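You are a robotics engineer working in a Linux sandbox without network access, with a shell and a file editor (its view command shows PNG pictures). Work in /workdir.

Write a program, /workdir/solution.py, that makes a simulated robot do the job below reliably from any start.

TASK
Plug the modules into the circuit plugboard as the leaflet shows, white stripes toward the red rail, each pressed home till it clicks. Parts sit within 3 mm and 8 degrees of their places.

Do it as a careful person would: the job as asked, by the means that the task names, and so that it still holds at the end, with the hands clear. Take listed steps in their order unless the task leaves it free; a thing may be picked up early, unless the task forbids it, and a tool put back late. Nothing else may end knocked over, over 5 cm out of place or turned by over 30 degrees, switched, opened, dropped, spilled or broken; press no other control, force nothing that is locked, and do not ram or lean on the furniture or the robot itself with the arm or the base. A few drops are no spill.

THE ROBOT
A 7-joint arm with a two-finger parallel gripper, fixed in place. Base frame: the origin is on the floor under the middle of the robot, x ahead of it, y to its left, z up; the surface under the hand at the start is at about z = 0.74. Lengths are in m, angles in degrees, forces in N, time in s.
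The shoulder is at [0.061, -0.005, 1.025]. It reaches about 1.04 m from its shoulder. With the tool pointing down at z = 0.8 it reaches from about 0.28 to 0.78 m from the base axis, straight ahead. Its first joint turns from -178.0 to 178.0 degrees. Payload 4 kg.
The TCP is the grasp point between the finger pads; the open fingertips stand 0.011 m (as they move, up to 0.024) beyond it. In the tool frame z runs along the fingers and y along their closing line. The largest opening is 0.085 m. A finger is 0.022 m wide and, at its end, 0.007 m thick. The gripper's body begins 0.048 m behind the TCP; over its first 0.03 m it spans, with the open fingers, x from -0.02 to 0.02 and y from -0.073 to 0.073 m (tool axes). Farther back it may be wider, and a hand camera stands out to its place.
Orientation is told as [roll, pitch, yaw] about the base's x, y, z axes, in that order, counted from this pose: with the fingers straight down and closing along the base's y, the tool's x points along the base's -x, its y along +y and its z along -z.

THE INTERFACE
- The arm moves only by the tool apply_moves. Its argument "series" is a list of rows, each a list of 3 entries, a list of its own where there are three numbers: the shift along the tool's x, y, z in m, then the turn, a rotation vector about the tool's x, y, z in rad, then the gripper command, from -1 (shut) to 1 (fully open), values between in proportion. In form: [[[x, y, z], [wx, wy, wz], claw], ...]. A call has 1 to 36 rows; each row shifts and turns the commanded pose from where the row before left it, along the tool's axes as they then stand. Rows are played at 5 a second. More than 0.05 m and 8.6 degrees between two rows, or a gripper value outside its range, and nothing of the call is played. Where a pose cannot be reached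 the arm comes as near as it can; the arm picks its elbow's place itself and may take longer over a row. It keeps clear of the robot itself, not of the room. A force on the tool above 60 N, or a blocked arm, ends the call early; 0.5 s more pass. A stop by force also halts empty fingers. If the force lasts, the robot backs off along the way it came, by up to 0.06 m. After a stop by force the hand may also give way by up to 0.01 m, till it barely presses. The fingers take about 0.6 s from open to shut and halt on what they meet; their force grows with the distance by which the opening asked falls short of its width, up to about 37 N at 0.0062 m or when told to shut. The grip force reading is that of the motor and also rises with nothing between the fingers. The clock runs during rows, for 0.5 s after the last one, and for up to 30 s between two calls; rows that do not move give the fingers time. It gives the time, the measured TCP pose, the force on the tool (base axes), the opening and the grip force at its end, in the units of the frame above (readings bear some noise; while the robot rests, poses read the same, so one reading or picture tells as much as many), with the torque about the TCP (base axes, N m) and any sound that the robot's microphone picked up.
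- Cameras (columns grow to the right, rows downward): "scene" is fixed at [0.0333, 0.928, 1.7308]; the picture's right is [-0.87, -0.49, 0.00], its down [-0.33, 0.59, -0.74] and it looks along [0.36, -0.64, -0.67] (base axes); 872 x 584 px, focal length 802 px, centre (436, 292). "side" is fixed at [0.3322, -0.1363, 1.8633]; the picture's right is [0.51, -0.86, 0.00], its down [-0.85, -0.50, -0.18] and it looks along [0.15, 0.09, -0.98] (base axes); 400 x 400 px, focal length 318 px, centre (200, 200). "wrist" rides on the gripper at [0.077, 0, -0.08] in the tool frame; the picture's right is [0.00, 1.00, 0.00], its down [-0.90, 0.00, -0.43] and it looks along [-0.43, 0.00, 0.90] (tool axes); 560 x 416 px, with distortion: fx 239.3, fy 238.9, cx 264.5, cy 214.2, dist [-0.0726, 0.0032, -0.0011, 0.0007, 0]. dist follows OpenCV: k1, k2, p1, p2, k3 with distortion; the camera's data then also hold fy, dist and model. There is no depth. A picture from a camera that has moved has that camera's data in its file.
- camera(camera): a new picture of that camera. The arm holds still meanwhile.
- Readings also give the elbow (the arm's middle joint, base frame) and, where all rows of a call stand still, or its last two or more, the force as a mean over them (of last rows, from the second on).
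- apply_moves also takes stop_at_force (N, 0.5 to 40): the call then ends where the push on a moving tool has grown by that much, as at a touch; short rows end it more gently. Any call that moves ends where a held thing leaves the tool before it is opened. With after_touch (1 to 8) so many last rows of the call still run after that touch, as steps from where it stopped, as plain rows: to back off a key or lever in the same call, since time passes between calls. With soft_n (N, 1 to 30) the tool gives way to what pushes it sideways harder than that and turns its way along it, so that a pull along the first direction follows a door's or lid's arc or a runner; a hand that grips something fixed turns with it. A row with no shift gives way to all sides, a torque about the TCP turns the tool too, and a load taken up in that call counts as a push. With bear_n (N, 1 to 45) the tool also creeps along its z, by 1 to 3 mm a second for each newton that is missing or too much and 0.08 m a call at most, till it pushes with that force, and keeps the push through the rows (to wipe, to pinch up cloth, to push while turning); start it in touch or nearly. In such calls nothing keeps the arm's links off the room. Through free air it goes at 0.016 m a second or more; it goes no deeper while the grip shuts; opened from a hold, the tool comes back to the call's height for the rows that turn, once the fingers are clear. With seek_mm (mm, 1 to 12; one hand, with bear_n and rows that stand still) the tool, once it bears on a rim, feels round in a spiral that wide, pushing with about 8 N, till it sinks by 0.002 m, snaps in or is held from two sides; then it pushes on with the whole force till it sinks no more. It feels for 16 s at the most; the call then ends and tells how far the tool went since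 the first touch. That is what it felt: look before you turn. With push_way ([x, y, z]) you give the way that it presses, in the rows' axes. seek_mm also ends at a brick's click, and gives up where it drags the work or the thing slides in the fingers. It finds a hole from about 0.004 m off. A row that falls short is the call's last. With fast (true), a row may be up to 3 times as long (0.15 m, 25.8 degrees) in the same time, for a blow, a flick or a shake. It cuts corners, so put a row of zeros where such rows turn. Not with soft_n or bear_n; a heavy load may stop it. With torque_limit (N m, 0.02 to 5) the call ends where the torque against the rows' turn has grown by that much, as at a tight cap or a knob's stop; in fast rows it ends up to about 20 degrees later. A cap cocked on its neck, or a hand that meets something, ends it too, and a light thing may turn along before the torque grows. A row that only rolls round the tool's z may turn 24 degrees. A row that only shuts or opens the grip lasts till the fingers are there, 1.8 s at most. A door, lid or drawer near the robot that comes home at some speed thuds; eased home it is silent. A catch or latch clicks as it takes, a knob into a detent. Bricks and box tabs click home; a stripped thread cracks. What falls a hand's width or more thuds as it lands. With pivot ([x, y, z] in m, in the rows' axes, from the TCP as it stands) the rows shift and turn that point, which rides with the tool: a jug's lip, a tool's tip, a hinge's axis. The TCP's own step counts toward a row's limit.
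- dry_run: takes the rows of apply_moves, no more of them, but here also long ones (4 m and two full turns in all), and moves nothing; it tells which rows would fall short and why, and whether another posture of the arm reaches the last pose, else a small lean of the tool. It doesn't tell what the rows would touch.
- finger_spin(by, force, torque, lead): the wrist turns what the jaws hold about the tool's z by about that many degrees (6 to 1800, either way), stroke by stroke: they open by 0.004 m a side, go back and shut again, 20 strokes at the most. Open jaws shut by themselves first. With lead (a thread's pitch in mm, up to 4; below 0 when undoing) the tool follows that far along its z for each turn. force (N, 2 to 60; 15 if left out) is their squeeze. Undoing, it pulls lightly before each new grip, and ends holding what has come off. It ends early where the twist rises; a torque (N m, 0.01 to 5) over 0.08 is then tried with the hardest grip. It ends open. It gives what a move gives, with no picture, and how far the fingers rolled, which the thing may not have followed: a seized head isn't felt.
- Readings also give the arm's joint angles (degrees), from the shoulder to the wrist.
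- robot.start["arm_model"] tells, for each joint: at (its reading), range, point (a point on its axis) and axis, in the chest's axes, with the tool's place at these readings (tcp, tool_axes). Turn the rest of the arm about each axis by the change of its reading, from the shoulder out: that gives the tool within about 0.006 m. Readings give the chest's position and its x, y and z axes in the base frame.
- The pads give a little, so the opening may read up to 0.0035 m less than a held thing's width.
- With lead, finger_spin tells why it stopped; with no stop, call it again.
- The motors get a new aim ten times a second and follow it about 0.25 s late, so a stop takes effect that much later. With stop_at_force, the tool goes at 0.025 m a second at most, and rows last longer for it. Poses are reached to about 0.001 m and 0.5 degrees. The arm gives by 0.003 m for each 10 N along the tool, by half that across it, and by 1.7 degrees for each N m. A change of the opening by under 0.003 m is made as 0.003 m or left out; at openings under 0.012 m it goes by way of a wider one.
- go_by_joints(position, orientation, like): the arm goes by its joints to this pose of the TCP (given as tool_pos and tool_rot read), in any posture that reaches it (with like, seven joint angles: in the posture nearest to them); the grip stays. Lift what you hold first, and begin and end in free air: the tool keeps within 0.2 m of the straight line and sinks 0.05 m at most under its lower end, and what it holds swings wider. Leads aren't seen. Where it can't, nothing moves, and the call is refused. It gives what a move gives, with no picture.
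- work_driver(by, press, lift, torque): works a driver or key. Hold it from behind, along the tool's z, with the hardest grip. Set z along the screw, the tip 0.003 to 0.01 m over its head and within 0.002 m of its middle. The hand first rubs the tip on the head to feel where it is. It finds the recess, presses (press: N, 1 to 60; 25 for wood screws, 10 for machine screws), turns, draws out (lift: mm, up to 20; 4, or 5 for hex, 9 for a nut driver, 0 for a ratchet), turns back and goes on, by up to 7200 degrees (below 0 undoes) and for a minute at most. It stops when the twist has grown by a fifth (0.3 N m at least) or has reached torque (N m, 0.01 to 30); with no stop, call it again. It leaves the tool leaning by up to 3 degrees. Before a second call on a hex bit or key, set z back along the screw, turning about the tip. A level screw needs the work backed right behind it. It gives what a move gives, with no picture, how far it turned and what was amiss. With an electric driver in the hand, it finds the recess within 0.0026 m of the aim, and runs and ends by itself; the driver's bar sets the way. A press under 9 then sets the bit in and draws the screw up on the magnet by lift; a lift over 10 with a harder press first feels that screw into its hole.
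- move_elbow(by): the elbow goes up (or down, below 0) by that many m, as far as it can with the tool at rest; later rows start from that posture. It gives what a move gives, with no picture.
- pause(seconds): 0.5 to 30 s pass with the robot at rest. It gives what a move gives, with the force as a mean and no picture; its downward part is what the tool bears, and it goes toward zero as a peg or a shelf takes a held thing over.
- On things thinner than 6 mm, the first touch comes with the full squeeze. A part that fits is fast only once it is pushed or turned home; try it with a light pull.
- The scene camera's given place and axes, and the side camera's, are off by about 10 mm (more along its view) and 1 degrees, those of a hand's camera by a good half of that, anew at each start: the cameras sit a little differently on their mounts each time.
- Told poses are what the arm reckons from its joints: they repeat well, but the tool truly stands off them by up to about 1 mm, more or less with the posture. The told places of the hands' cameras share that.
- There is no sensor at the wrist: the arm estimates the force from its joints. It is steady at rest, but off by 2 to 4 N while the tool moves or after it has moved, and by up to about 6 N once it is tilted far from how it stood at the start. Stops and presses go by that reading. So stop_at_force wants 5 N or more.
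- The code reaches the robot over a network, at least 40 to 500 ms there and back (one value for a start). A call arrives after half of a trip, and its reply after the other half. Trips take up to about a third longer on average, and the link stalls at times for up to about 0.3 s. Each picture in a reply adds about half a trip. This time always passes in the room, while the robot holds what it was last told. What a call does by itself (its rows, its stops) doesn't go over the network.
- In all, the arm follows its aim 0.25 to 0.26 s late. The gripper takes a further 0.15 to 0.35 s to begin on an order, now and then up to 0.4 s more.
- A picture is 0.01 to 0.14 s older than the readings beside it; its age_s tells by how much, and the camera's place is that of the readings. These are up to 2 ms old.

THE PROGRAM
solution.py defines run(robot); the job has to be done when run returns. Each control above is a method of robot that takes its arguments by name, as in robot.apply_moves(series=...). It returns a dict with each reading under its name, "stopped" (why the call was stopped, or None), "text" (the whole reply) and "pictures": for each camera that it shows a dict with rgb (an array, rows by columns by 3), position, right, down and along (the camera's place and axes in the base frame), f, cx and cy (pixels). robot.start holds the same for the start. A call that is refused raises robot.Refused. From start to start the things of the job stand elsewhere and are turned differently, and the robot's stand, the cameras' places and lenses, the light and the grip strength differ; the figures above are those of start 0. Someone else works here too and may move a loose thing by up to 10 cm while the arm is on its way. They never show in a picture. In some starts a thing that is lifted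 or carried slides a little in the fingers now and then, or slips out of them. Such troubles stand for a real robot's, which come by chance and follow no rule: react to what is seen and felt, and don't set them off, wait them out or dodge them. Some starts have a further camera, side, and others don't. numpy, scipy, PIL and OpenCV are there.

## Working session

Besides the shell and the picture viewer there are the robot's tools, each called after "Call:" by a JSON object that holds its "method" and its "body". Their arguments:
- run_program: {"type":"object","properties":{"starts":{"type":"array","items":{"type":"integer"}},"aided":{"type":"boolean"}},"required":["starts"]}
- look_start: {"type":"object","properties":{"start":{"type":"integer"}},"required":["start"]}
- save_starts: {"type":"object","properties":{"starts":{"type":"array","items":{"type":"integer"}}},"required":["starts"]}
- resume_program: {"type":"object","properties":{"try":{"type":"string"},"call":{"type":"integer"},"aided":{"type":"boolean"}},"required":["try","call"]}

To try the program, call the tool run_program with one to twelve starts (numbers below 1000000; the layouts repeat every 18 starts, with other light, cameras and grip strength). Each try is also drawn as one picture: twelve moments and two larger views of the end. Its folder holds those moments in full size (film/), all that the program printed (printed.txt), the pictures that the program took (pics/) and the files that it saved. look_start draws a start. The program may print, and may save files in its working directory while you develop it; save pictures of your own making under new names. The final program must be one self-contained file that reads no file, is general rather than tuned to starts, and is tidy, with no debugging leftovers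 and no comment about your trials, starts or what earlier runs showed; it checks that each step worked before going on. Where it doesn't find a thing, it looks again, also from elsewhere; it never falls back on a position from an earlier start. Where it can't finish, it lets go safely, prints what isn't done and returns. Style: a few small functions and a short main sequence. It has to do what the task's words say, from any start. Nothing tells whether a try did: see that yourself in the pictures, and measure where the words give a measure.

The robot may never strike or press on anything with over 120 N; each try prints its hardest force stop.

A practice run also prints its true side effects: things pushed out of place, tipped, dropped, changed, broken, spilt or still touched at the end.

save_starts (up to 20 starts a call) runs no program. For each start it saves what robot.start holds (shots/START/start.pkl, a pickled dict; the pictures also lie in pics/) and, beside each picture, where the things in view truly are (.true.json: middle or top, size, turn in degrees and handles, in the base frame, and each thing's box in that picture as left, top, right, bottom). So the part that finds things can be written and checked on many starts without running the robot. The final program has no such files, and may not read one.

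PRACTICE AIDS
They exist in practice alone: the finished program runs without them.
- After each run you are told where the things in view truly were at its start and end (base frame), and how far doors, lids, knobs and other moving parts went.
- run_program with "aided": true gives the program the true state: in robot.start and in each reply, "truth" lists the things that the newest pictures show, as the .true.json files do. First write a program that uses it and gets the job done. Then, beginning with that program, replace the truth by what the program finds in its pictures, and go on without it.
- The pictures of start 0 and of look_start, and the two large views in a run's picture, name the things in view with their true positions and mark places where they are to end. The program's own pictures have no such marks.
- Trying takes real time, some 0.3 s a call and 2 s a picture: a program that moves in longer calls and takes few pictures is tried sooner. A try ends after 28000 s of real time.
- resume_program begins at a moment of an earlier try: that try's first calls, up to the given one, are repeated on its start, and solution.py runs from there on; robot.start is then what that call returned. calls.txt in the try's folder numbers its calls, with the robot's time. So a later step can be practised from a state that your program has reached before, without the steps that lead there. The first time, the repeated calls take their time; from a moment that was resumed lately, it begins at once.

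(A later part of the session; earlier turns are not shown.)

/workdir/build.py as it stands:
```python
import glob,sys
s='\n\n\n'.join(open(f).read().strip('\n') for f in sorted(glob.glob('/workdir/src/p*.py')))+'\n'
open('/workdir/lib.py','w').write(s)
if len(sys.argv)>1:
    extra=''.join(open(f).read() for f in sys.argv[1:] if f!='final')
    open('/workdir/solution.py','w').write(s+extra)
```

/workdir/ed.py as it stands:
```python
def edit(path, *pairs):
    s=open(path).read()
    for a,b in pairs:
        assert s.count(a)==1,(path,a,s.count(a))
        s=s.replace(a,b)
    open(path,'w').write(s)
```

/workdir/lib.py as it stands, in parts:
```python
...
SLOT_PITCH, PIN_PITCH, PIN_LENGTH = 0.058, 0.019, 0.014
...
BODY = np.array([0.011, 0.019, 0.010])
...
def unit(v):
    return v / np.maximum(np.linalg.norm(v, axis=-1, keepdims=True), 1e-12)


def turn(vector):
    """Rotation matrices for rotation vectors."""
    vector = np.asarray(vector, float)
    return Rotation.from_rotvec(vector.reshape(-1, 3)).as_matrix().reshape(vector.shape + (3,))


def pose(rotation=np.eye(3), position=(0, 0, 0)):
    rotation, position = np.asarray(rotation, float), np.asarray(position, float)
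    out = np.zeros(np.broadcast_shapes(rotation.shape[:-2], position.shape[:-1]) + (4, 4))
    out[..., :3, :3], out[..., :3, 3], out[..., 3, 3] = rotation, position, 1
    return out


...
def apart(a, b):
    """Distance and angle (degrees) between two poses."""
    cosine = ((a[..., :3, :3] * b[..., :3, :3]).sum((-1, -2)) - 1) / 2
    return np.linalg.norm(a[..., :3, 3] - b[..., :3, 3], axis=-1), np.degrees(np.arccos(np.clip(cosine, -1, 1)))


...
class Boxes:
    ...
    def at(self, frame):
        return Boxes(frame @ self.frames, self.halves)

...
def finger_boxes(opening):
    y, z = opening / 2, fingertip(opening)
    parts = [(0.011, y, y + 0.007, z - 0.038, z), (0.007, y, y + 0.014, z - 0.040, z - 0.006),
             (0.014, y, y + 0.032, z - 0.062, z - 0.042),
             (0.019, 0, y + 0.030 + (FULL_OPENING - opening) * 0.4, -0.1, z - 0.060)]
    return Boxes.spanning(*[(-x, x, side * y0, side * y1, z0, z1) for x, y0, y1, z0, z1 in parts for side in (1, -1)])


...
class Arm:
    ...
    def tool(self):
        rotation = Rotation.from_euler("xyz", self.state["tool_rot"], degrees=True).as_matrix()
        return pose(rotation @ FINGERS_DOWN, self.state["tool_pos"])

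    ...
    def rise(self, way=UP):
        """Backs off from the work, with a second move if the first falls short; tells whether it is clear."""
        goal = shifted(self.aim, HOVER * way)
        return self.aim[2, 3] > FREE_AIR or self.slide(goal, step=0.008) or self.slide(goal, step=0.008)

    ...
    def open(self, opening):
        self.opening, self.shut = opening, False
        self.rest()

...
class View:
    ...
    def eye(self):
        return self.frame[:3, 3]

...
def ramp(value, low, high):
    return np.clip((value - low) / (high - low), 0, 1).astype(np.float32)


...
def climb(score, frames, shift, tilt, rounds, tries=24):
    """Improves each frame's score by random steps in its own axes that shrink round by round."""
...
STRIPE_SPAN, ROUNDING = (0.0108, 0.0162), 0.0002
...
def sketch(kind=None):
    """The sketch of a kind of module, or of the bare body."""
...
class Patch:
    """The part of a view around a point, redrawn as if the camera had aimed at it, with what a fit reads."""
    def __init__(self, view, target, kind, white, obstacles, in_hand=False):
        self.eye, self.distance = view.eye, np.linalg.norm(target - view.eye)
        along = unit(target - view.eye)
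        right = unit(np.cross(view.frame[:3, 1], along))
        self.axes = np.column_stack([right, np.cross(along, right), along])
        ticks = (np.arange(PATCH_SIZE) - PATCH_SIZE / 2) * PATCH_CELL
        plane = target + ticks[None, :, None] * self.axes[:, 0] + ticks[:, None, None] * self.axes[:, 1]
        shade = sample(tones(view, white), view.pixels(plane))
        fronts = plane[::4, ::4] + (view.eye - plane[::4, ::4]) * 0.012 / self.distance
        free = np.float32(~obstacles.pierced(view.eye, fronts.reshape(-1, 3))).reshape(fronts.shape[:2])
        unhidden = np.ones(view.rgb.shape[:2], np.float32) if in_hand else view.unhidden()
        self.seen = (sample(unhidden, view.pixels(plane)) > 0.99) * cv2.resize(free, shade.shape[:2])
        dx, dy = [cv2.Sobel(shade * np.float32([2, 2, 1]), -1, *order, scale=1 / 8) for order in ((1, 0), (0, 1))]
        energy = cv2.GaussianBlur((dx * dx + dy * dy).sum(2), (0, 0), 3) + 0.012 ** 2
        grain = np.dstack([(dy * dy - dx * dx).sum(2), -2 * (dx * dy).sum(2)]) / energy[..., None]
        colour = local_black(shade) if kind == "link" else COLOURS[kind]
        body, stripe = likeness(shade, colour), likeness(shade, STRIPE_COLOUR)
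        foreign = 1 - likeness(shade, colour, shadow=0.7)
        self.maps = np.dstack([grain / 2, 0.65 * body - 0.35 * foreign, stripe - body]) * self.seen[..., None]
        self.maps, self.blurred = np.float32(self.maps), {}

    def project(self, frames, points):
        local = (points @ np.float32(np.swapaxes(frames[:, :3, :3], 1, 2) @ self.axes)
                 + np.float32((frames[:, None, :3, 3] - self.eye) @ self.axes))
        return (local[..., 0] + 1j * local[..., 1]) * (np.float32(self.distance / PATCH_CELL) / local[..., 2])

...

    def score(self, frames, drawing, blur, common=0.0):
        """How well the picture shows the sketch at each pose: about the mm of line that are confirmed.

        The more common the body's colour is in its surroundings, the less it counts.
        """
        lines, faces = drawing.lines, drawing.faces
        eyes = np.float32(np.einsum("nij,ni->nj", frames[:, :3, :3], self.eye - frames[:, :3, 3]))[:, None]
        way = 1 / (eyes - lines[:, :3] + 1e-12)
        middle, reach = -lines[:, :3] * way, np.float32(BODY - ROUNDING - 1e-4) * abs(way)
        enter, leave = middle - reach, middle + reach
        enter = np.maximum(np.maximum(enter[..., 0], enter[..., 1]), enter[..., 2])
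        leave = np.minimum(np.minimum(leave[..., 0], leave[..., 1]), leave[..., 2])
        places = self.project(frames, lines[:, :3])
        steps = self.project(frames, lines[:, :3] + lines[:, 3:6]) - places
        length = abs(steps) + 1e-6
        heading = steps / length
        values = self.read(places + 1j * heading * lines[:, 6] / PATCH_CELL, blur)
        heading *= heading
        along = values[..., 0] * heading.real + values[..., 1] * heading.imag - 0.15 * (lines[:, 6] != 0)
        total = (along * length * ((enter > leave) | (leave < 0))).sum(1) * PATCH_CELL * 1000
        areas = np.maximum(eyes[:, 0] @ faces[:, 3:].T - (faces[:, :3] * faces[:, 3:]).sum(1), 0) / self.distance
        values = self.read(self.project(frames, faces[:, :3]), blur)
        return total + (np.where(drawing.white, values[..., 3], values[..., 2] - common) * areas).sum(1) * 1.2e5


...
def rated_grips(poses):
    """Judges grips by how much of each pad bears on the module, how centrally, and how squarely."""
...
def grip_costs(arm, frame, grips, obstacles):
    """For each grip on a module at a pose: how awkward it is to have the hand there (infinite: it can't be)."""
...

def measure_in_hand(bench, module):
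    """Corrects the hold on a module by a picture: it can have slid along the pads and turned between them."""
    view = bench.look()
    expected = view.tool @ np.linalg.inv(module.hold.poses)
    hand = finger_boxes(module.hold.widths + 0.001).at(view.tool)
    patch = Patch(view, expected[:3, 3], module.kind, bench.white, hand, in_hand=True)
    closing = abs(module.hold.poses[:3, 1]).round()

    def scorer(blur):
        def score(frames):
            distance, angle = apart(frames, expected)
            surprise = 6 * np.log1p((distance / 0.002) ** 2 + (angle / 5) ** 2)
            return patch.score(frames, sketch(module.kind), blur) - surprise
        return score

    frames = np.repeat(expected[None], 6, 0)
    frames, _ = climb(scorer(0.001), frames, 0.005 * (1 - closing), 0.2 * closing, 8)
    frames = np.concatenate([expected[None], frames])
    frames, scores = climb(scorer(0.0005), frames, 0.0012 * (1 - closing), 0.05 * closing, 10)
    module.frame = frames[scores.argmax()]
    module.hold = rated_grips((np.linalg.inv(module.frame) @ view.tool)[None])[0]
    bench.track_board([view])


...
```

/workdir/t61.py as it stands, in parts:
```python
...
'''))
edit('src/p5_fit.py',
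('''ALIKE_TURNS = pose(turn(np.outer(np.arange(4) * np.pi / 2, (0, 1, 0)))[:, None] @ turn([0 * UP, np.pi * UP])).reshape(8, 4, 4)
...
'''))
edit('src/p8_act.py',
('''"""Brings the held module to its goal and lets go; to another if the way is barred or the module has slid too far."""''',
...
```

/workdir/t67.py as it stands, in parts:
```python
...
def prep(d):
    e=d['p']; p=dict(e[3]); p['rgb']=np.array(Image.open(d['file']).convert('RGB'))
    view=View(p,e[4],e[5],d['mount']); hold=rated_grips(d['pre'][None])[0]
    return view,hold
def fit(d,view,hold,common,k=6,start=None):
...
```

View /workdir/v/a.png

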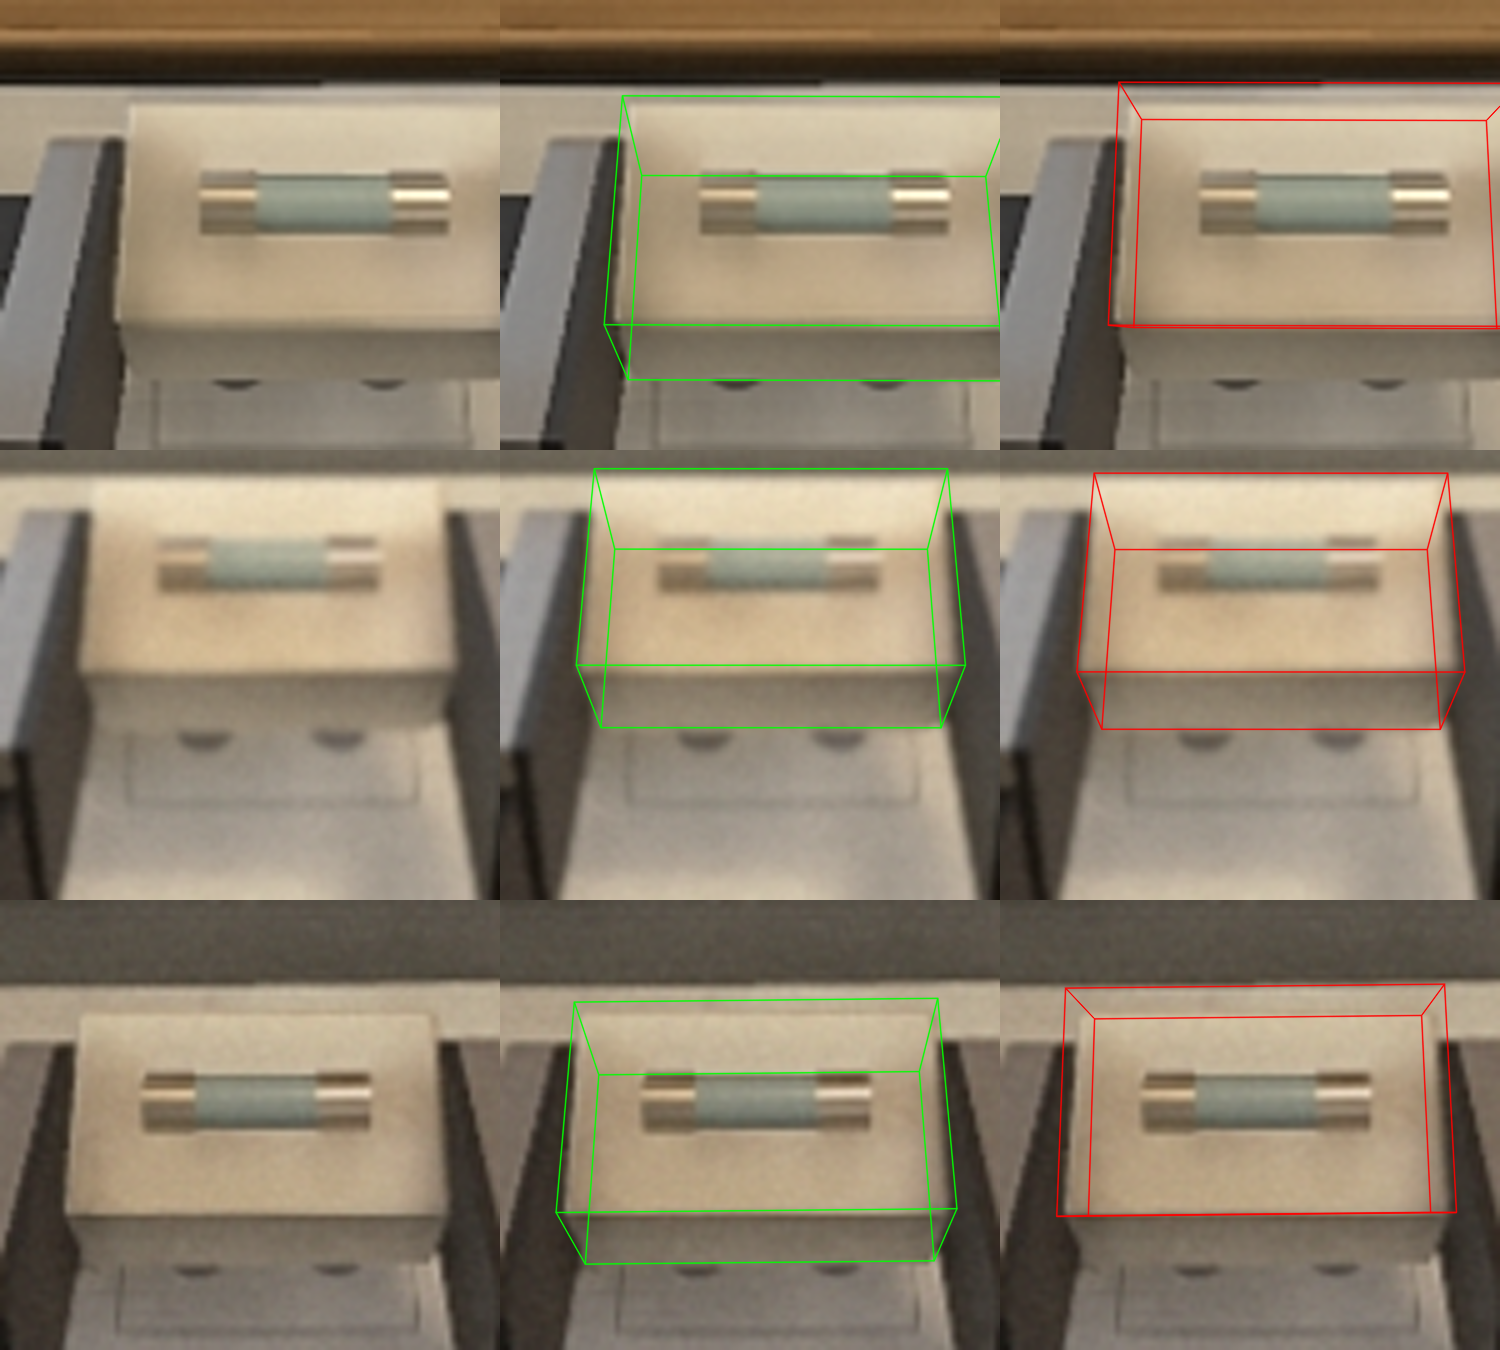

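```bash
cd /workdir && cp lib.py lib_old.py && grep -n "def ramp" -A4 src/p1_base.py; grep -n "def unit" -A3 src/p1_base.py; python3 - <<'E'
from ed import edit
edit('src/p5_fit.py',
("""        places = self.project(frames, lines[:, :3])
""","""        outward = abs(lines[:, :3] + 0.01 / np.float32(self.distance) / way) - np.float32(BODY - ROUNDING)
        outward = np.maximum(np.maximum(outward[..., 0], outward[..., 1]), outward[..., 2])
        visible = ((enter > leave) | (leave < 0)) * ramp(outward, 0, 0.0008)
        places = self.project(frames, lines[:, :3])
"""),
("(along * length * ((enter > leave) | (leave < 0))).sum(1)","(along * length * visible).sum(1)"))
E
python3 build.py && python3 t67.py fuse
```

```text
49:def unit(v):
50-    return v / np.maximum(np.linalg.norm(v, axis=-1, keepdims=True), 1e-12)
51-
52-
035_start122      25 w22 L 0   0.3   0.1   1.2° 127   0 |   0.3   0.1   1.3° 109   0 |   0.3   0.1   1.2°  95   0 |   0.5   0.1   1.4°  81   0
035_start540012   25 w22 L 0  -2.4  -0.2  -1.6° 121   0 |  -2.6  -0.1  -1.8° 101   0 |  -2.2   0.2  -1.6°  87   0 |  -2.5  -0.1  -1.7°  72   0
035_start540014   28 w22 L 0   2.5  -1.7   1.9° 139   0 |   2.5  -1.7   1.9° 120   0 |   2.5  -1.7   1.9° 105   0 |   2.5  -1.7   1.9°  91   0
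035_start540015   25 w22 L 0   0.2   0.0   1.7° 142   0 |   0.2   0.0   1.7° 123   0 |   0.3   0.0   1.9° 109   0 |   0.3   0.0   1.9°  94   0
035_start540016   28 w38 L60  -8.1   0.5  12.8° 158  15 |  -8.1   0.5  12.8° 138  17 |  -8.1   0.5  12.8° 124  19 |  -8.1   0.4  12.8° 110  22
035_start540016   37 w38 L60   0.8  -2.2   0.6° 163   0 |   0.8  -2.1   0.4° 141   0 |   0.8  -2.1   0.5° 125   0 |   0.8  -1.8   0.7° 109   0
042_start720003   25 w22 L 0  -1.3   0.3  -1.1°  81   0 |  -1.3   0.3  -1.1°  62   0 |  -1.3   0.3  -1.1°  47   0 |  -1.0   0.4  -0.8°  33   0
042_start720008   25 w22 L 0   0.3  -0.6  -0.7° 123   0 |   0.3  -0.6  -0.7° 103   0 |   0.3  -0.6  -0.7°  89   0 |   0.2  -0.5  -0.9°  74   0
042_start720009   25 w22 L10  -0.7  -0.8   0.9° 128   1 |  -0.6  -0.7   0.9° 108   1 |  -0.6  -0.7   0.9°  93   1 |  -0.5  -0.7   0.9°  79   1
042_start720010   25 w22 L10  -1.5   0.7   0.7° 118   1 |  -1.5   0.7   0.7° 100   0 |  -1.3   0.8   0.8°  86   0 |  -1.2   1.0   0.7°  73   0
042_start720011   25 w22 L 0   0.4  -0.6   0.4°  99   0 |   0.2  -0.5  -0.1°  80   0 |   0.2  -0.5  -0.1°  66   0 |   0.2  -0.5  -0.1°  51   0
042_start720012   25 w22 L 0  -0.6  -1.6  -1.9° 101   0 |  -0.7  -1.6  -2.0°  82   0 |  -0.6  -1.6  -1.9°  67   0 |  -0.7  -1.6  -2.0°  53   0
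042_start720013   28 w38 L60   0.4  -0.4  -1.3° 170   1 |   0.4  -0.4  -1.3° 147   1 |   0.4  -0.5  -1.3° 130   0 |   0.4  -0.5  -1.3° 114   0
042_start720014   25 w22 L 0  -0.6  -0.1   0.3° 106   0 |  -0.5   0.0   0.3°  87   0 |  -0.5   0.0   0.3°  72   0 |  -0.5   0.0   0.3°  57   0
042_start720015   25 w22 L 0  -1.4  -2.5   1.8° 139   0 |  -1.4  -2.5   1.8° 120   0 |  -1.4  -2.5   1.8° 105   0 |  -1.0  -2.3   2.1°  90   0
042_start720016   28 w38 L60  -0.9   1.6   2.1° 160   0 |  -1.0   1.5   2.2° 139   0 |  -0.9   1.6   2.0° 123   0 |  -0.9   1.6   2.1° 107   0
042_start720017   28 w38 L60  -7.6   3.2  13.7° 144   0 |  -7.6   3.2  13.7° 125   4 |  -7.6   3.2  13.7° 111   6 |  -7.7   2.9  13.7°  97   9
042_start720017   38 w38 L60   1.2  -2.1  -1.6° 140   0 |   0.9  -1.9  -1.0° 118   0 |   1.1  -1.8  -1.3° 101   0 |   1.1  -1.8  -1.3°  84   0
042_start720017   48 w38 L60   8.1   0.3 -13.4° 168  23 |   8.2   0.6 -13.9° 148  25 |   8.3   0.3 -13.8° 134  28 |   8.3   0.3 -13.8° 120  30
042_start720017   58 w38 L60   6.9   3.1 -13.4° 137  11 |   7.1   3.1 -13.6° 118  15 |   6.9   3.4 -13.6° 104  17 |   7.0   3.5 -13.7°  90  19
042_start720017   80 w38 L60   0.2  -1.4  -0.1° 150   0 |   0.3  -1.2  -0.2° 128   0 |   0.3  -1.4  -0.3° 112   0 |   8.1   2.8 -13.7° 100   5
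```

```bash
cd /workdir && grep -n "^def ramp" -A4 src/*.py; for r in "0.0005, 0.0015" "0.0007, 0.002" "0, 0.0025"; do sed -i -E "s/ramp\(outward, [0-9., ]+\)/ramp(outward, $r)/" src/p5_fit.py; python3 build.py; echo "== $r"; python3 t67.py fuse | cut -c1-90 | grep -v "w22"; done
```

```text
src/p4_scene.py:32:def ramp(value, low, high):
src/p4_scene.py-33-    return np.clip((value - low) / (high - low), 0, 1).astype(np.float32)
src/p4_scene.py-34-
src/p4_scene.py-35-
src/p4_scene.py-36-def level_map(views, images, height, screens=Boxes()):
== 0.0005, 0.0015
035_start540016   28 w38 L60  -0.1  -1.2  -0.1° 143   0 |  -0.0  -1.2  -0.2° 121   0 |  -0
035_start540016   37 w38 L60   0.8  -2.2   0.6° 163   0 |   0.8  -2.0   0.6° 141   0 |   0
042_start720013   28 w38 L60   0.4  -0.4  -1.3° 170   1 |   0.4  -0.4  -1.3° 147   1 |   0
042_start720016   28 w38 L60  -0.9   1.6   2.1° 160   0 |  -1.0   1.5   2.2° 139   0 |  -0
042_start720017   28 w38 L60  -0.2  -1.5   0.2° 143   0 |  -0.2  -1.4   0.2° 121   0 | -12
042_start720017   38 w38 L60   1.2  -1.9  -1.5° 140   0 |   1.3  -2.0  -1.6° 118   0 |   1
042_start720017   48 w38 L60   8.1   1.0 -14.1° 155  11 |   8.2   1.9 -14.7° 136  13 |  10
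042_start720017   58 w38 L60  10.7   4.1 -20.2° 133   7 |  10.9   5.6 -21.3° 116  12 |  12
042_start720017   80 w38 L60   0.2  -1.4  -0.1° 150   0 |   0.3  -1.2  -0.2° 128   0 |   0
== 0.0007, 0.002
035_start540016   28 w38 L60  -0.1  -1.2  -0.1° 143   0 |  -0.0  -1.2  -0.2° 121   0 |  -0
035_start540016   37 w38 L60   0.8  -2.2   0.6° 163   0 |   0.8  -2.0   0.6° 141   0 |   0
042_start720013   28 w38 L60   0.4  -0.4  -1.3° 170   1 |   0.4  -0.4  -1.3° 147   1 |   0
042_start720016   28 w38 L60  -0.9   1.6   2.1° 160   0 |  -1.0   1.5   2.2° 139   0 |  -0
042_start720017   28 w38 L60  -0.2  -1.5   0.2° 143   0 |  -0.2  -1.4   0.2° 121   0 |  -0
042_start720017   38 w38 L60   1.2  -1.9  -1.5° 140   0 |   1.3  -2.0  -1.6° 118   0 |   1
042_start720017   48 w38 L60   8.1   1.0 -14.1° 155  11 |   8.2   1.2 -14.3° 137  14 |   9
042_start720017   58 w38 L60  -0.2  -1.6  -0.2° 126   0 |  10.5   4.1 -19.9° 114  10 |  11
042_start720017   80 w38 L60   0.2  -1.4  -0.1° 150   0 |   0.3  -1.2  -0.2° 128   0 |   0
== 0, 0.0025
035_start540016   28 w38 L60   0.0  -1.4  -0.4° 143   0 |   0.1  -1.2  -0.4° 121   0 |   0
035_start540016   37 w38 L60   1.2  -2.1  -0.1° 161   0 |   1.2  -2.1  -0.2° 139   0 |   1
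042_start720013   28 w38 L60   0.4  -0.4  -1.3° 170   1 |   0.4  -0.4  -1.3° 147   1 |   0
042_start720016   28 w38 L60  -0.7   1.5   1.5° 159   0 |  -0.6   1.3   1.4° 138   0 |  -0
042_start720017   28 w38 L60  -0.1  -1.6  -0.1° 143   0 |   0.0  -1.4  -0.1° 121   0 |   0
042_start720017   38 w38 L60   1.2  -2.0  -1.5° 140   0 |   1.2  -1.9  -1.4° 118   0 |   1
042_start720017   48 w38 L60   8.0   0.6 -13.6° 159  15 |   8.1   0.7 -13.7° 140  18 |   8
042_start720017   58 w38 L60  -0.2  -1.8  -0.2° 125   0 |   7.3   3.9 -14.5° 110   8 |  11
042_start720017   80 w38 L60   0.2  -1.4  -0.1° 150   0 |   0.2  -1.4  -0.1° 128   0 |   0
```

```bash
cd /workdir && sed -i -E "s/ramp\(outward, [0-9., ]+\)/ramp(outward, 0.0005, 0.0015)/" src/p5_fit.py; python3 build.py; cat > t69.py <<'E'
from t67 import *
taken=None
for d in D:
    if d['fresh']: taken=d['pre']
    if d['kind'].startswith(sys.argv[1]) and not d['fresh']:
        view,hold=prep(d); h0=rated_grips(taken[None])[0]
        lean=np.degrees(np.arccos(min(1,-view.tool[2,2])))
        start=taken@np.linalg.inv(d['pre'])
        print(f"{d['run']:16s} {d['pic']:3d} w{hold.widths*1000:.0f} L{lean:2.0f}",'prior last: %5.1f %5.1f %5.1f° %3.0f %3.0f'%fit(d,view,h0,0,start=start),' prior taken: %5.1f %5.1f %5.1f° %3.0f %3.0f'%fit(d,view,h0,0))
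E
python3 t69.py fuse
```

```text
035_start540016   29 w38 L45 prior last:   2.9  -2.1  -5.8° 182  53  prior taken:   3.4  -1.8  -6.6° 198   0
035_start540016   30 w38 L44 prior last: -10.4   0.4  16.0° 120   0  prior taken:   3.3  -1.3  -6.3° 162   0
035_start540016   31 w38 L44 prior last: -10.9  -0.6  15.5° 123   0  prior taken:   7.3  -0.8 -13.6° 196   3
035_start540016   32 w38 L43 prior last: -12.0  -0.6  16.9° 127   0  prior taken:   7.1  -1.4 -13.7° 181   1
035_start540016   33 w38 L43 prior last: -11.3  -1.4   8.7° 127   0  prior taken:  11.1   0.6 -21.3° 189  60
035_start540016   38 w38 L63 prior last:   1.5  -0.9   0.4° 211   0  prior taken:   1.5  -1.1   0.4° 209   0
042_start720003   26 w22 L 5 prior last:  -0.6   0.6   0.8° 114   0  prior taken:  -0.2   0.8   1.4° 115   0
042_start720017   29 w38 L45 prior last: -11.4   2.1  19.1°  97   1  prior taken:   4.5  -2.1  -8.2° 147   0
042_start720017   30 w38 L43 prior last: -11.8   1.0  18.6°  94   1  prior taken:   4.1  -1.3  -7.3° 151   0
042_start720017   31 w38 L43 prior last: -11.3  -1.0  15.7°  96   0  prior taken:   8.2  -1.2 -15.2° 145  40
042_start720017   39 w38 L44 prior last:   4.5  -1.7  -7.4° 136  30  prior taken:   4.1  -1.9  -6.8° 144   0
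042_start720017   40 w38 L44 prior last:   3.7  -2.2  -6.0° 130  31  prior taken:   3.9  -1.4  -5.8° 141   0
042_start720017   41 w38 L44 prior last: -10.5  -1.9  14.7°  87   0  prior taken:   7.7  -1.3 -13.8° 142  30
042_start720017   49 w38 L44 prior last:  -3.8  -2.8   7.6° 130  32  prior taken:  -3.9  -2.4   7.5° 143   1
042_start720017   50 w38 L44 prior last:  -3.3  -2.5   6.7° 137  40  prior taken:  -3.1  -2.1   6.1° 150   2
042_start720017   51 w38 L45 prior last:  12.1  -1.4 -16.6°  92   0  prior taken:  -8.3  -1.8  16.3° 137  34
042_start720017   59 w38 L45 prior last:  -4.1  -3.4   7.8° 128  37  prior taken:  -3.5  -2.7   6.3° 135   0
042_start720017   60 w38 L44 prior last:  -2.9  -2.8   5.7° 134  39  prior taken:  -3.0  -1.2   4.9° 149   0
042_start720017   61 w38 L44 prior last:  10.8  -0.8 -15.4°  99   0  prior taken:  -7.3  -2.0  14.1° 125  34
042_start720017   62 w38 L43 prior last:  12.8  -0.5 -18.8°  92   0  prior taken:  -7.1  -1.3  13.3° 138   1
042_start720017   63 w38 L44 prior last:  -7.4  -4.4   8.3°  75  11  prior taken: -15.0   2.1  29.4° 108  34
```

```bash
cd /workdir && cat > t70.py <<'E'
from t67 import *
def fit2(d,view,hold):
    expected=view.tool@np.linalg.inv(hold.poses)
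    hand=finger_boxes(hold.widths+0.001).at(view.tool)
    patch=Patch(view,expected[:3,3],d['kind'],d['white'],hand,in_hand=True)
    closing=abs(hold.poses[:3,1]).round()
    def scorer(blur):
        def score(frames):
            distance,angle=apart(frames,expected)
            return patch.score(frames,sketch(d['kind']),blur)-6*np.log1p((distance/0.002)**2+(angle/5)**2)
        return score
    frames=expected@pose(turn(np.outer(np.radians(range(-30,31,3)),closing)))
    frames,_=climb(scorer(0.001),frames,0.005*(1-closing),0.1*closing,8)
    frames=np.concatenate([expected[None],frames])
    frames,scores=climb(scorer(0.0005),frames,0.0012*(1-closing),0.05*closing,10)
    return frames[scores.argmax()],scores.max(),scorer(0.0005)(d['frame'][None])[0],expected
def tip(F): return (F@[0,0,-BODY[2]-PIN_LENGTH,1])[:3]
out=[]
import time; t=time.time()
for i,d in enumerate(D):
    view,hold=prep(d); f,s,s0,ex=fit2(d,view,hold)
    dt=np.linalg.norm(tip(f)-tip(d['frame']))*1000; da=apart(f,d['frame'])[1]
    if dt>2.5 or da>4:
        out.append((i,f)); print(i,d['run'],d['pic'],d['kind'],'fresh' if d['fresh'] else '',f'w{hold.widths*1000:.0f} diff {dt:.1f} {da:.0f}° new {s:.0f} old {s0:.0f} | vs expected: new {np.linalg.norm(tip(f)-tip(ex))*1000:.1f} {apart(f,ex)[1]:.0f}° old {np.linalg.norm(tip(d["frame"])-tip(ex))*1000:.1f} {apart(d["frame"],ex)[1]:.0f}°')
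print(time.time()-t); pickle.dump(out,open('cache/hand_out.pkl','wb'))
E
python3 t70.py
```

```text
89 035_start540016 29 fuse  w38 diff 14.0 23° new 186 old 128 | vs expected: new 12.9 22° old 1.4 1°
90 035_start540016 30 fuse  w38 diff 14.0 23° new 150 old 120 | vs expected: new 13.8 23° old 0.5 0°
91 035_start540016 31 fuse  w38 diff 18.9 30° new 185 old 122 | vs expected: new 17.8 30° old 1.2 0°
92 035_start540016 32 fuse  w38 diff 19.1 31° new 169 old 127 | vs expected: new 19.0 31° old 0.3 0°
93 035_start540016 33 fuse  w38 diff 24.2 37° new 178 old 118 | vs expected: new 22.4 37° old 1.8 0°
115 035_start540016 136 diode fresh w38 diff 3.1 6° new 202 old 194 | vs expected: new 0.9 0° old 2.2 6°
142 042_start720008 62 beige resistor  w22 diff 1.2 4° new 110 old 107 | vs expected: new 1.5 4° old 0.3 0°
173 042_start720009 102 orange lamp fresh w38 diff 2.7 5° new 174 old 172 | vs expected: new 2.2 3° old 3.6 7°
178 042_start720010 34 red lamp fresh w38 diff 5.3 9° new 210 old 195 | vs expected: new 3.1 0° old 6.3 9°
237 042_start720012 119 blue resistor  w38 diff 1.8 4° new 164 old 158 | vs expected: new 1.4 4° old 0.7 0°
286 042_start720015 96 green lamp fresh w38 diff 2.6 4° new 184 old 184 | vs expected: new 5.8 3° old 6.2 1°
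310 042_start720017 28 fuse fresh w38 diff 5.9 10° new 146 old 134 | vs expected: new 15.2 26° old 9.4 16°
311 042_start720017 29 fuse  w38 diff 14.8 24° new 140 old 96 | vs expected: new 14.3 24° old 2.7 0°
312 042_start720017 30 fuse  w38 diff 14.4 24° new 138 old 93 | vs expected: new 14.1 24° old 1.1 0°
313 042_start720017 31 fuse  w38 diff 19.8 32° new 132 old 96 | vs expected: new 18.5 31° old 1.9 0°
314 042_start720017 38 fuse fresh w38 diff 11.7 17° new 140 old 119 | vs expected: new 2.3 1° old 9.5 16°
315 042_start720017 39 fuse  w38 diff 14.3 23° new 136 old 104 | vs expected: new 14.2 23° old 7.3 0°
316 042_start720017 40 fuse  w38 diff 13.6 22° new 130 old 99 | vs expected: new 13.5 22° old 0.6 0°
317 042_start720017 41 fuse  w38 diff 19.3 30° new 129 old 87 | vs expected: new 17.7 30° old 1.7 1°
318 042_start720017 48 fuse fresh w38 diff 5.3 9° new 160 old 156 | vs expected: new 14.7 25° old 9.5 16°
319 042_start720017 49 fuse  w38 diff 14.2 24° new 131 old 99 | vs expected: new 13.6 23° old 0.9 0°
320 042_start720017 50 fuse  w38 diff 14.0 23° new 137 old 96 | vs expected: new 13.9 23° old 0.8 0°
321 042_start720017 51 fuse  w38 diff 20.6 33° new 127 old 92 | vs expected: new 18.8 32° old 2.2 1°
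322 042_start720017 58 fuse fresh w38 diff 5.7 10° new 139 old 127 | vs expected: new 14.6 25° old 8.9 16°
323 042_start720017 59 fuse  w38 diff 14.3 24° new 128 old 90 | vs expected: new 14.0 23° old 2.9 0°
324 042_start720017 60 fuse  w38 diff 13.3 22° new 134 old 95 | vs expected: new 13.0 22° old 1.1 0°
325 042_start720017 61 fuse  w38 diff 19.1 31° new 115 old 98 | vs expected: new 17.7 31° old 1.7 0°
326 042_start720017 62 fuse  w38 diff 19.4 31° new 127 old 91 | vs expected: new 19.0 30° old 0.4 0°
327 042_start720017 63 fuse  w38 diff 50.5 69° new 97 old 75 | vs expected: new 32.2 44° old 19.5 25°
335 042_start720017 125 diode fresh w38 diff 3.2 6° new 174 old 167 | vs expected: new 1.1 0° old 2.7 6°
77.95387387275696
```

```bash
cd /workdir && sed -n 1,196p src/p7_look.py; grep -n "def rise" -A14 src/p2_arm.py
```

```text
# ---------------------------------------------------------------- what the robot knows of the table

PRESENT = 36
UNSEEN_BOXES = TABLE_BOXES + Boxes.spanning((0.15, 1.3, -1, 1, TABLE_Z, 0.82), (0.8, 1.3, -1, 1, TABLE_Z, 1.02))


@dataclass(eq=False)
class Module:
    kind: str
    frame: np.ndarray
    hold: Grips = None
    has_clicked: bool = False

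    @property
    def place(self):
        return self.frame[:3, 3]

    def load(self):
        """Its boxes in the frame of the tool that holds it."""
        return module_boxes(self.kind).at(np.linalg.inv(self.hold.poses))


class Bench:
    """The arm, the camera's mount, and where the board, the fixtures and the modules are believed to be."""

    def __init__(self, robot):
        self.arm, self.mount, self.surveys, self.in_doubt = Arm(robot), np.eye(4), 0, True
        self.board = self.white = self.held = None
        self.fixtures, self.holes, self.loose = UNSEEN_BOXES, np.zeros((0, 4, 4)), []
        self.todo, self.mishaps, self.vacant = list(CIRCUIT), [], []

    def slot(self, step):
        return self.board @ slot_in_board(step)

    def next_slots(self):
        """The poses in which the module of the next step is rightly plugged in."""
        return self.slot(self.todo[0]) @ same_turns(self.todo[0].kind)

    def plugged(self):
        return [Module(step.kind, self.slot(step), has_clicked=True) for step in CIRCUIT if step not in self.todo]

    def solids(self):
        return self.fixtures if self.board is None else self.fixtures + BOARD_BOXES.at(self.board)

    def obstacles(self, besides=None):
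        modules = [module for module in self.plugged() + self.loose if module is not besides]
        return sum([module_boxes(module.kind).at(module.frame) for module in modules], self.solids())

    def look(self):
        picture = self.arm.call("camera", camera="wrist")["pictures"]["wrist"]
        return View(picture, self.arm.tool, self.arm.state["finger_gap"], self.mount)

    def look_from(self, tools):
        """A list with the view from the first of the tool poses that can be reached; empty if none can."""
        for tool in tools:
            if self.arm.travel(tool, self.obstacles()):
                return [self.look()]
        return []

    def track_board(self, views):
        self.board = adjust_board(views, self.board, sockets_of(self.todo))[0]

    def patches(self, views, kind, place, besides=None):
        obstacles = self.obstacles(besides).near(place, 0.15)
        return [Patch(view, place, kind, self.white, obstacles) for view in views]

    def plan(self, module):
        """The ways to bring a module to the next slot."""
        obstacles, body = self.obstacles(module), Boxes(pose()[None], BODY[None])
        free = self.holes[clearance(shifted(self.holes, UP * 0.004), body, obstacles) > 0.002]
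        stops, rests = [np.array([*frames, *free]) for frames in resting_places(clear_spot(self.board, obstacles))]
        return Plan(self.arm, self.next_slots(), stops, rests, obstacles, self.mishaps)


def overlook(bench, x, y, pitch):
    """A view from high above the table, from as near to x, y as the arm can go."""
    tools = [pitched_pose((x - back, y, 0.96 - 0.0012 * pitch), 180, pitch) for back in np.arange(0, 0.25, 0.04)]
    return bench.look_from([tool for tool in tools if bench.arm.reaches(tool)])


def find_board(bench):
    """Finds the empty board by its sockets and calibrates the camera on them."""
    views = []
    for y, (x, pitch) in itertools.product((0.06, -0.1, 0.22), ((0.66, 25), (0.52, 0))):
        views += overlook(bench, x, y, pitch)
        board = guess_board(views)
        if board is not None and len(views) > 1:
            break
    else:
        raise Setback("the board isn't found")
    x, y = min(board[0, 3], 0.62), board[1, 3]
    for dx, dy, z, yaw, pitch in ((0, -0.06, 0.91, 90, 30), (-0.05, 0.08, 0.92, 100, -12), (0, 0.06, 0.91, 270, 30)):
        views += bench.look_from([pitched_pose((x + dx, y + dy, z), yaw, pitch)])
    board, mount, matches = adjust_board(views, board, SOCKETS, np.eye(4), (0.03, 0.03, 0.005, 0.002))
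    if matches < 50:
        raise Setback("the camera isn't calibrated")
    board = board_by_rails(views, board_white(views, board), board[2, 3])
    bench.board, bench.mount, bench.white = board, mount, board_white(views, board)
    return views


def best_views(views, place):
    """The three views that show a place most steeply, closely and wholly."""
    around = place + grid((-0.015, 0.015), (-0.015, 0.015), [0])
    merits = [unit(view.eye - place)[2] ** 2 / np.linalg.norm(view.eye - place)
              * sample(view.unhidden(), view.pixels(around)).mean() ** 2 for view in views]
    return [views[k] for k in np.argsort(merits)[::-1][:3] if merits[k] > 0]


def among(place, others, radius):
    """How many of the other places lie within a radius of a place."""
    return sum(np.linalg.norm(place - other) < radius for other in others)


def sightings(bench, views, kind, places, count):
    """Fits a kind of module at the places in turn, till so many are certain; yields each with its sureness."""
    certain = []
    for tried, place in enumerate(places):
        if len(certain) >= count and tried >= count + 3:
            break
        patches = [] if among(place, certain, 0.022) else bench.patches(best_views(views, place), kind, place)
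        if patches:
            module = Module(kind, fit_module(patches, kind, place, bench.solids())[0][0])
            sureness = evidence(patches, kind, module.frame) - 15 * among(module.place, bench.vacant, 0.015)
            if sureness > 1.4 * PRESENT and not among(module.place, certain, 0.016):
                certain.append(module.place)
            yield sureness, module


def find_modules(bench, views, edges):
    """Takes stock of the modules that aren't plugged in yet; searches longest for the kind that is needed next."""
    known, bench.loose, found, solids = bench.loose, [], [], bench.solids()
    wanted, taken = [step.kind for step in bench.todo], [module.place for module in bench.plugged()]
    for kind, spots in spot_modules(views, bench.white, bench.board).items():
        spots = [spot + UP * (0.018 if solids.contain(spot) else 0) for spot in spots]
        places = [place for place in [module.place for module in known if module.kind == kind] + spots
                  if edges[0] + 0.012 < place[1] < edges[1] - 0.012
                  and not among(place, taken, 0.022) and not solids.contain(place)]
        if kind in wanted:
            found += sightings(bench, views, kind, places[:100 if kind == wanted[0] else 15], wanted.count(kind))
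    for sureness, module in sorted(found, key=lambda pair: -pair[0]):
        if sureness > 0.75 * PRESENT and module.kind in wanted and not among(module.place, taken, 0.016):
            wanted.remove(module.kind)
            taken.append(module.place)
            bench.loose.append(module)


def survey(bench):
    """Looks over the whole table, each time from slightly other places, and takes stock."""
    bench.arm.opening = FULL_OPENING
    calibration = find_board(bench) if bench.board is None else []
    dx, dy = 0.04 * np.sin(2.4 * bench.surveys), 0.05 * np.sin(1.5 * bench.surveys)
    bench.surveys += 1
    lanes = bench.board[1, 3] + np.clip(np.linspace(-0.38, 0.38, 5) + dy, -0.41, 0.41)
    views = [view for x, pitch, ys in ((0.52, 0, lanes), (0.66, 25, lanes[::-1])) for y in ys
             for view in overlook(bench, x + dx, y, pitch)]
    if len(views) < 4:
        raise Setback("the table can't be overlooked")
    bench.board = board_by_rails(views, bench.white, bench.board[2, 3])
    if calibration:
        bench.board, bench.mount, _ = adjust_board(views + calibration, bench.board, SOCKETS, bench.mount)
    bench.track_board(views)
    edges = find_table_edges(views, bench.white, bench.board)
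    trays, bench.fixtures = find_fixtures(views, bench.white, bench.board, edges)
    bench.holes = find_holes(views, trays)
    find_modules(bench, views, edges)
    bench.in_doubt = False


def measure(bench, module):
    """Looks at a module from close by till its pose is beyond doubt. One that has clicked needs less proof."""
    views, sure, enough = [], False, PRESENT / 2 if module.has_clicked else PRESENT
    bench.arm.opening = FULL_OPENING
    for _ in range(4):
        views += bench.look_from(next_viewpoints(bench.arm, module.place, bench.obstacles(module), views))
        if len(views) < 2:
            continue
        patches = bench.patches(views, module.kind, module.place, module)
        frames, scores = fit_module(patches, module.kind, module.place, bench.solids())
        likely = evidence(patches, module.kind, frames[0]) > enough
        sure = likely and evidence(patches[-1:], module.kind, frames[0]) > enough / 2
        if not likely and len(views) > 2:
            break
        if sure:
            module.frame = levelled(frames)[0] if upright(frames[0]) else frames[0]
            rivals = apart(frames[:, None], frames[0] @ same_turns(module.kind))[1].min(1) > 25
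            if scores[0] - scores[rivals].max(initial=0) > 30:
                break
    if not sure:
        bench.vacant.append(module.place)
        raise Setback(f"the {module.kind} isn't where it was")
    bench.track_board(views)


141:    def rise(self, way=UP):
142-        """Backs off from the work, with a second move if the first falls short; tells whether it is clear."""
143-        goal = shifted(self.aim, HOVER * way)
144-        return self.aim[2, 3] > FREE_AIR or self.slide(goal, step=0.008) or self.slide(goal, step=0.008)
145-
146-    def rest(self):
147-        self.play(np.repeat(self.aim[None], 2, 0))
148-
149-    def grip(self):
150-        """Shuts the fingers and returns the gap that is left."""
151-        self.shut = True
152-        self.rest()
153-        return self.state["finger_gap"]
154-
155-    def holds_something(self):
```

```bash
cd /workdir && grep -n "FREE_AIR" src/p*.py | head -3; cp src_bak9/p5_fit.py src/p5_fit.py && python3 - <<'E'
from ed import edit
edit('src/p5_fit.py',
("        self.eye, self.distance = view.eye, np.linalg.norm(target - view.eye)\n",
 "        self.eye, self.distance, self.in_hand = view.eye, np.linalg.norm(target - view.eye), in_hand\n"),
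("""    def score(self, frames, drawing, blur, common=0.0):
""","""    def visible(self, points, eyes):
        \"\"\"Which of a module's points its body doesn't hide from each eye.

        In the hand there is one view only, so the rear edge of a face seen edge-on must not count as a line of its own.
        \"\"\"
        way = 1 / (eyes - points + 1e-12)
        middle, reach = -points * way, np.float32(BODY - ROUNDING - 1e-4) * abs(way)
        enter, leave = middle - reach, middle + reach
        enter = np.maximum(np.maximum(enter[..., 0], enter[..., 1]), enter[..., 2])
        leave = np.minimum(np.minimum(leave[..., 0], leave[..., 1]), leave[..., 2])
        clear = (enter > leave) | (leave < 0)
        if self.in_hand:
            return clear * ramp((abs(points + 0.01 * unit(eyes - points)) - BODY + ROUNDING).max(-1), 0.0005, 0.0015)
        return clear

    def score(self, frames, drawing, blur, common=0.0):
"""),
("""        way = 1 / (eyes - lines[:, :3] + 1e-12)
        middle, reach = -lines[:, :3] * way, np.float32(BODY - ROUNDING - 1e-4) * abs(way)
        enter, leave = middle - reach, middle + reach
        enter = np.maximum(np.maximum(enter[..., 0], enter[..., 1]), enter[..., 2])
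        leave = np.minimum(np.minimum(leave[..., 0], leave[..., 1]), leave[..., 2])
        places = self""","        places = self"),
("(along * length * ((enter > leave) | (leave < 0))).sum(1)","(along * length * self.visible(lines[:, :3], eyes)).sum(1)"))
edit('src/p7_look.py',
("""    frames = np.repeat(expected[None], 6, 0)
    frames, _ = climb(scorer(0.001), frames, 0.005 * (1 - closing), 0.2 * closing, 8)
""","""    frames = expected @ pose(turn(np.outer(np.radians(range(-30, 31, 3)), closing)))
    frames, _ = climb(scorer(0.001), frames, 0.005 * (1 - closing), 0.1 * closing, 8)
"""))
edit('src/p8_act.py',
("""        measure_in_hand(bench, module)
        if grip_costs(""","""        measure_in_hand(bench, module)
        if apart(tool, goal @ module.hold.poses)[1] > 7 and arm.rise():
            measure_in_hand(bench, module)  # A large turn is checked against another background.
        if grip_costs("""))
E
python3 build.py && python3 t70.py | grep fresh; awk 'length>120' lib.py; sed -n '/def slide/,/^    def rise/p' src/p2_arm.py
```

```text
src/p2_arm.py:4:FULL_OPENING, HOVER, FREE_AIR = 0.085, 0.035, 0.88
src/p2_arm.py:144:        return self.aim[2, 3] > FREE_AIR or self.slide(goal, step=0.008) or self.slide(goal, step=0.008)
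115 035_start540016 136 diode fresh w38 diff 3.2 6° new 201 old 194 | vs expected: new 1.0 0° old 2.2 6°
173 042_start720009 102 orange lamp fresh w38 diff 2.7 5° new 174 old 172 | vs expected: new 2.2 3° old 3.6 7°
178 042_start720010 34 red lamp fresh w38 diff 5.5 9° new 208 old 195 | vs expected: new 2.7 1° old 6.3 9°
310 042_start720017 28 fuse fresh w38 diff 5.9 10° new 146 old 134 | vs expected: new 15.2 26° old 9.4 16°
314 042_start720017 38 fuse fresh w38 diff 11.7 17° new 140 old 119 | vs expected: new 2.3 1° old 9.5 16°
318 042_start720017 48 fuse fresh w38 diff 5.3 9° new 160 old 156 | vs expected: new 14.7 25° old 9.5 16°
322 042_start720017 58 fuse fresh w38 diff 5.7 10° new 139 old 127 | vs expected: new 14.6 25° old 8.9 16°
335 042_start720017 125 diode fresh w38 diff 3.3 6° new 173 old 167 | vs expected: new 1.1 0° old 2.7 6°
    def slide(self, goal, step=0.02, **options):
        """Moves straight to a nearby pose."""
        distance, angle = apart(self.aim, goal)
        share = np.linspace(0, 1, int(max(distance / step, angle / 7)) + 2)[1:, None]
        rotation = Rotation.from_matrix(goal[:3, :3] @ self.aim[:3, :3].T).as_rotvec()
        way = goal[:3, 3] - self.aim[:3, 3]
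        return self.play(pose(turn(share * rotation) @ self.aim[:3, :3], self.aim[:3, 3] + share * way), **options)

    def rise(self, way=UP):
```

```bash
cd /workdir && python3 build.py devlog.py && df -h /workdir | tail -1
```

```text
/dev/vda        252G  4.0G   78G   5% /
```

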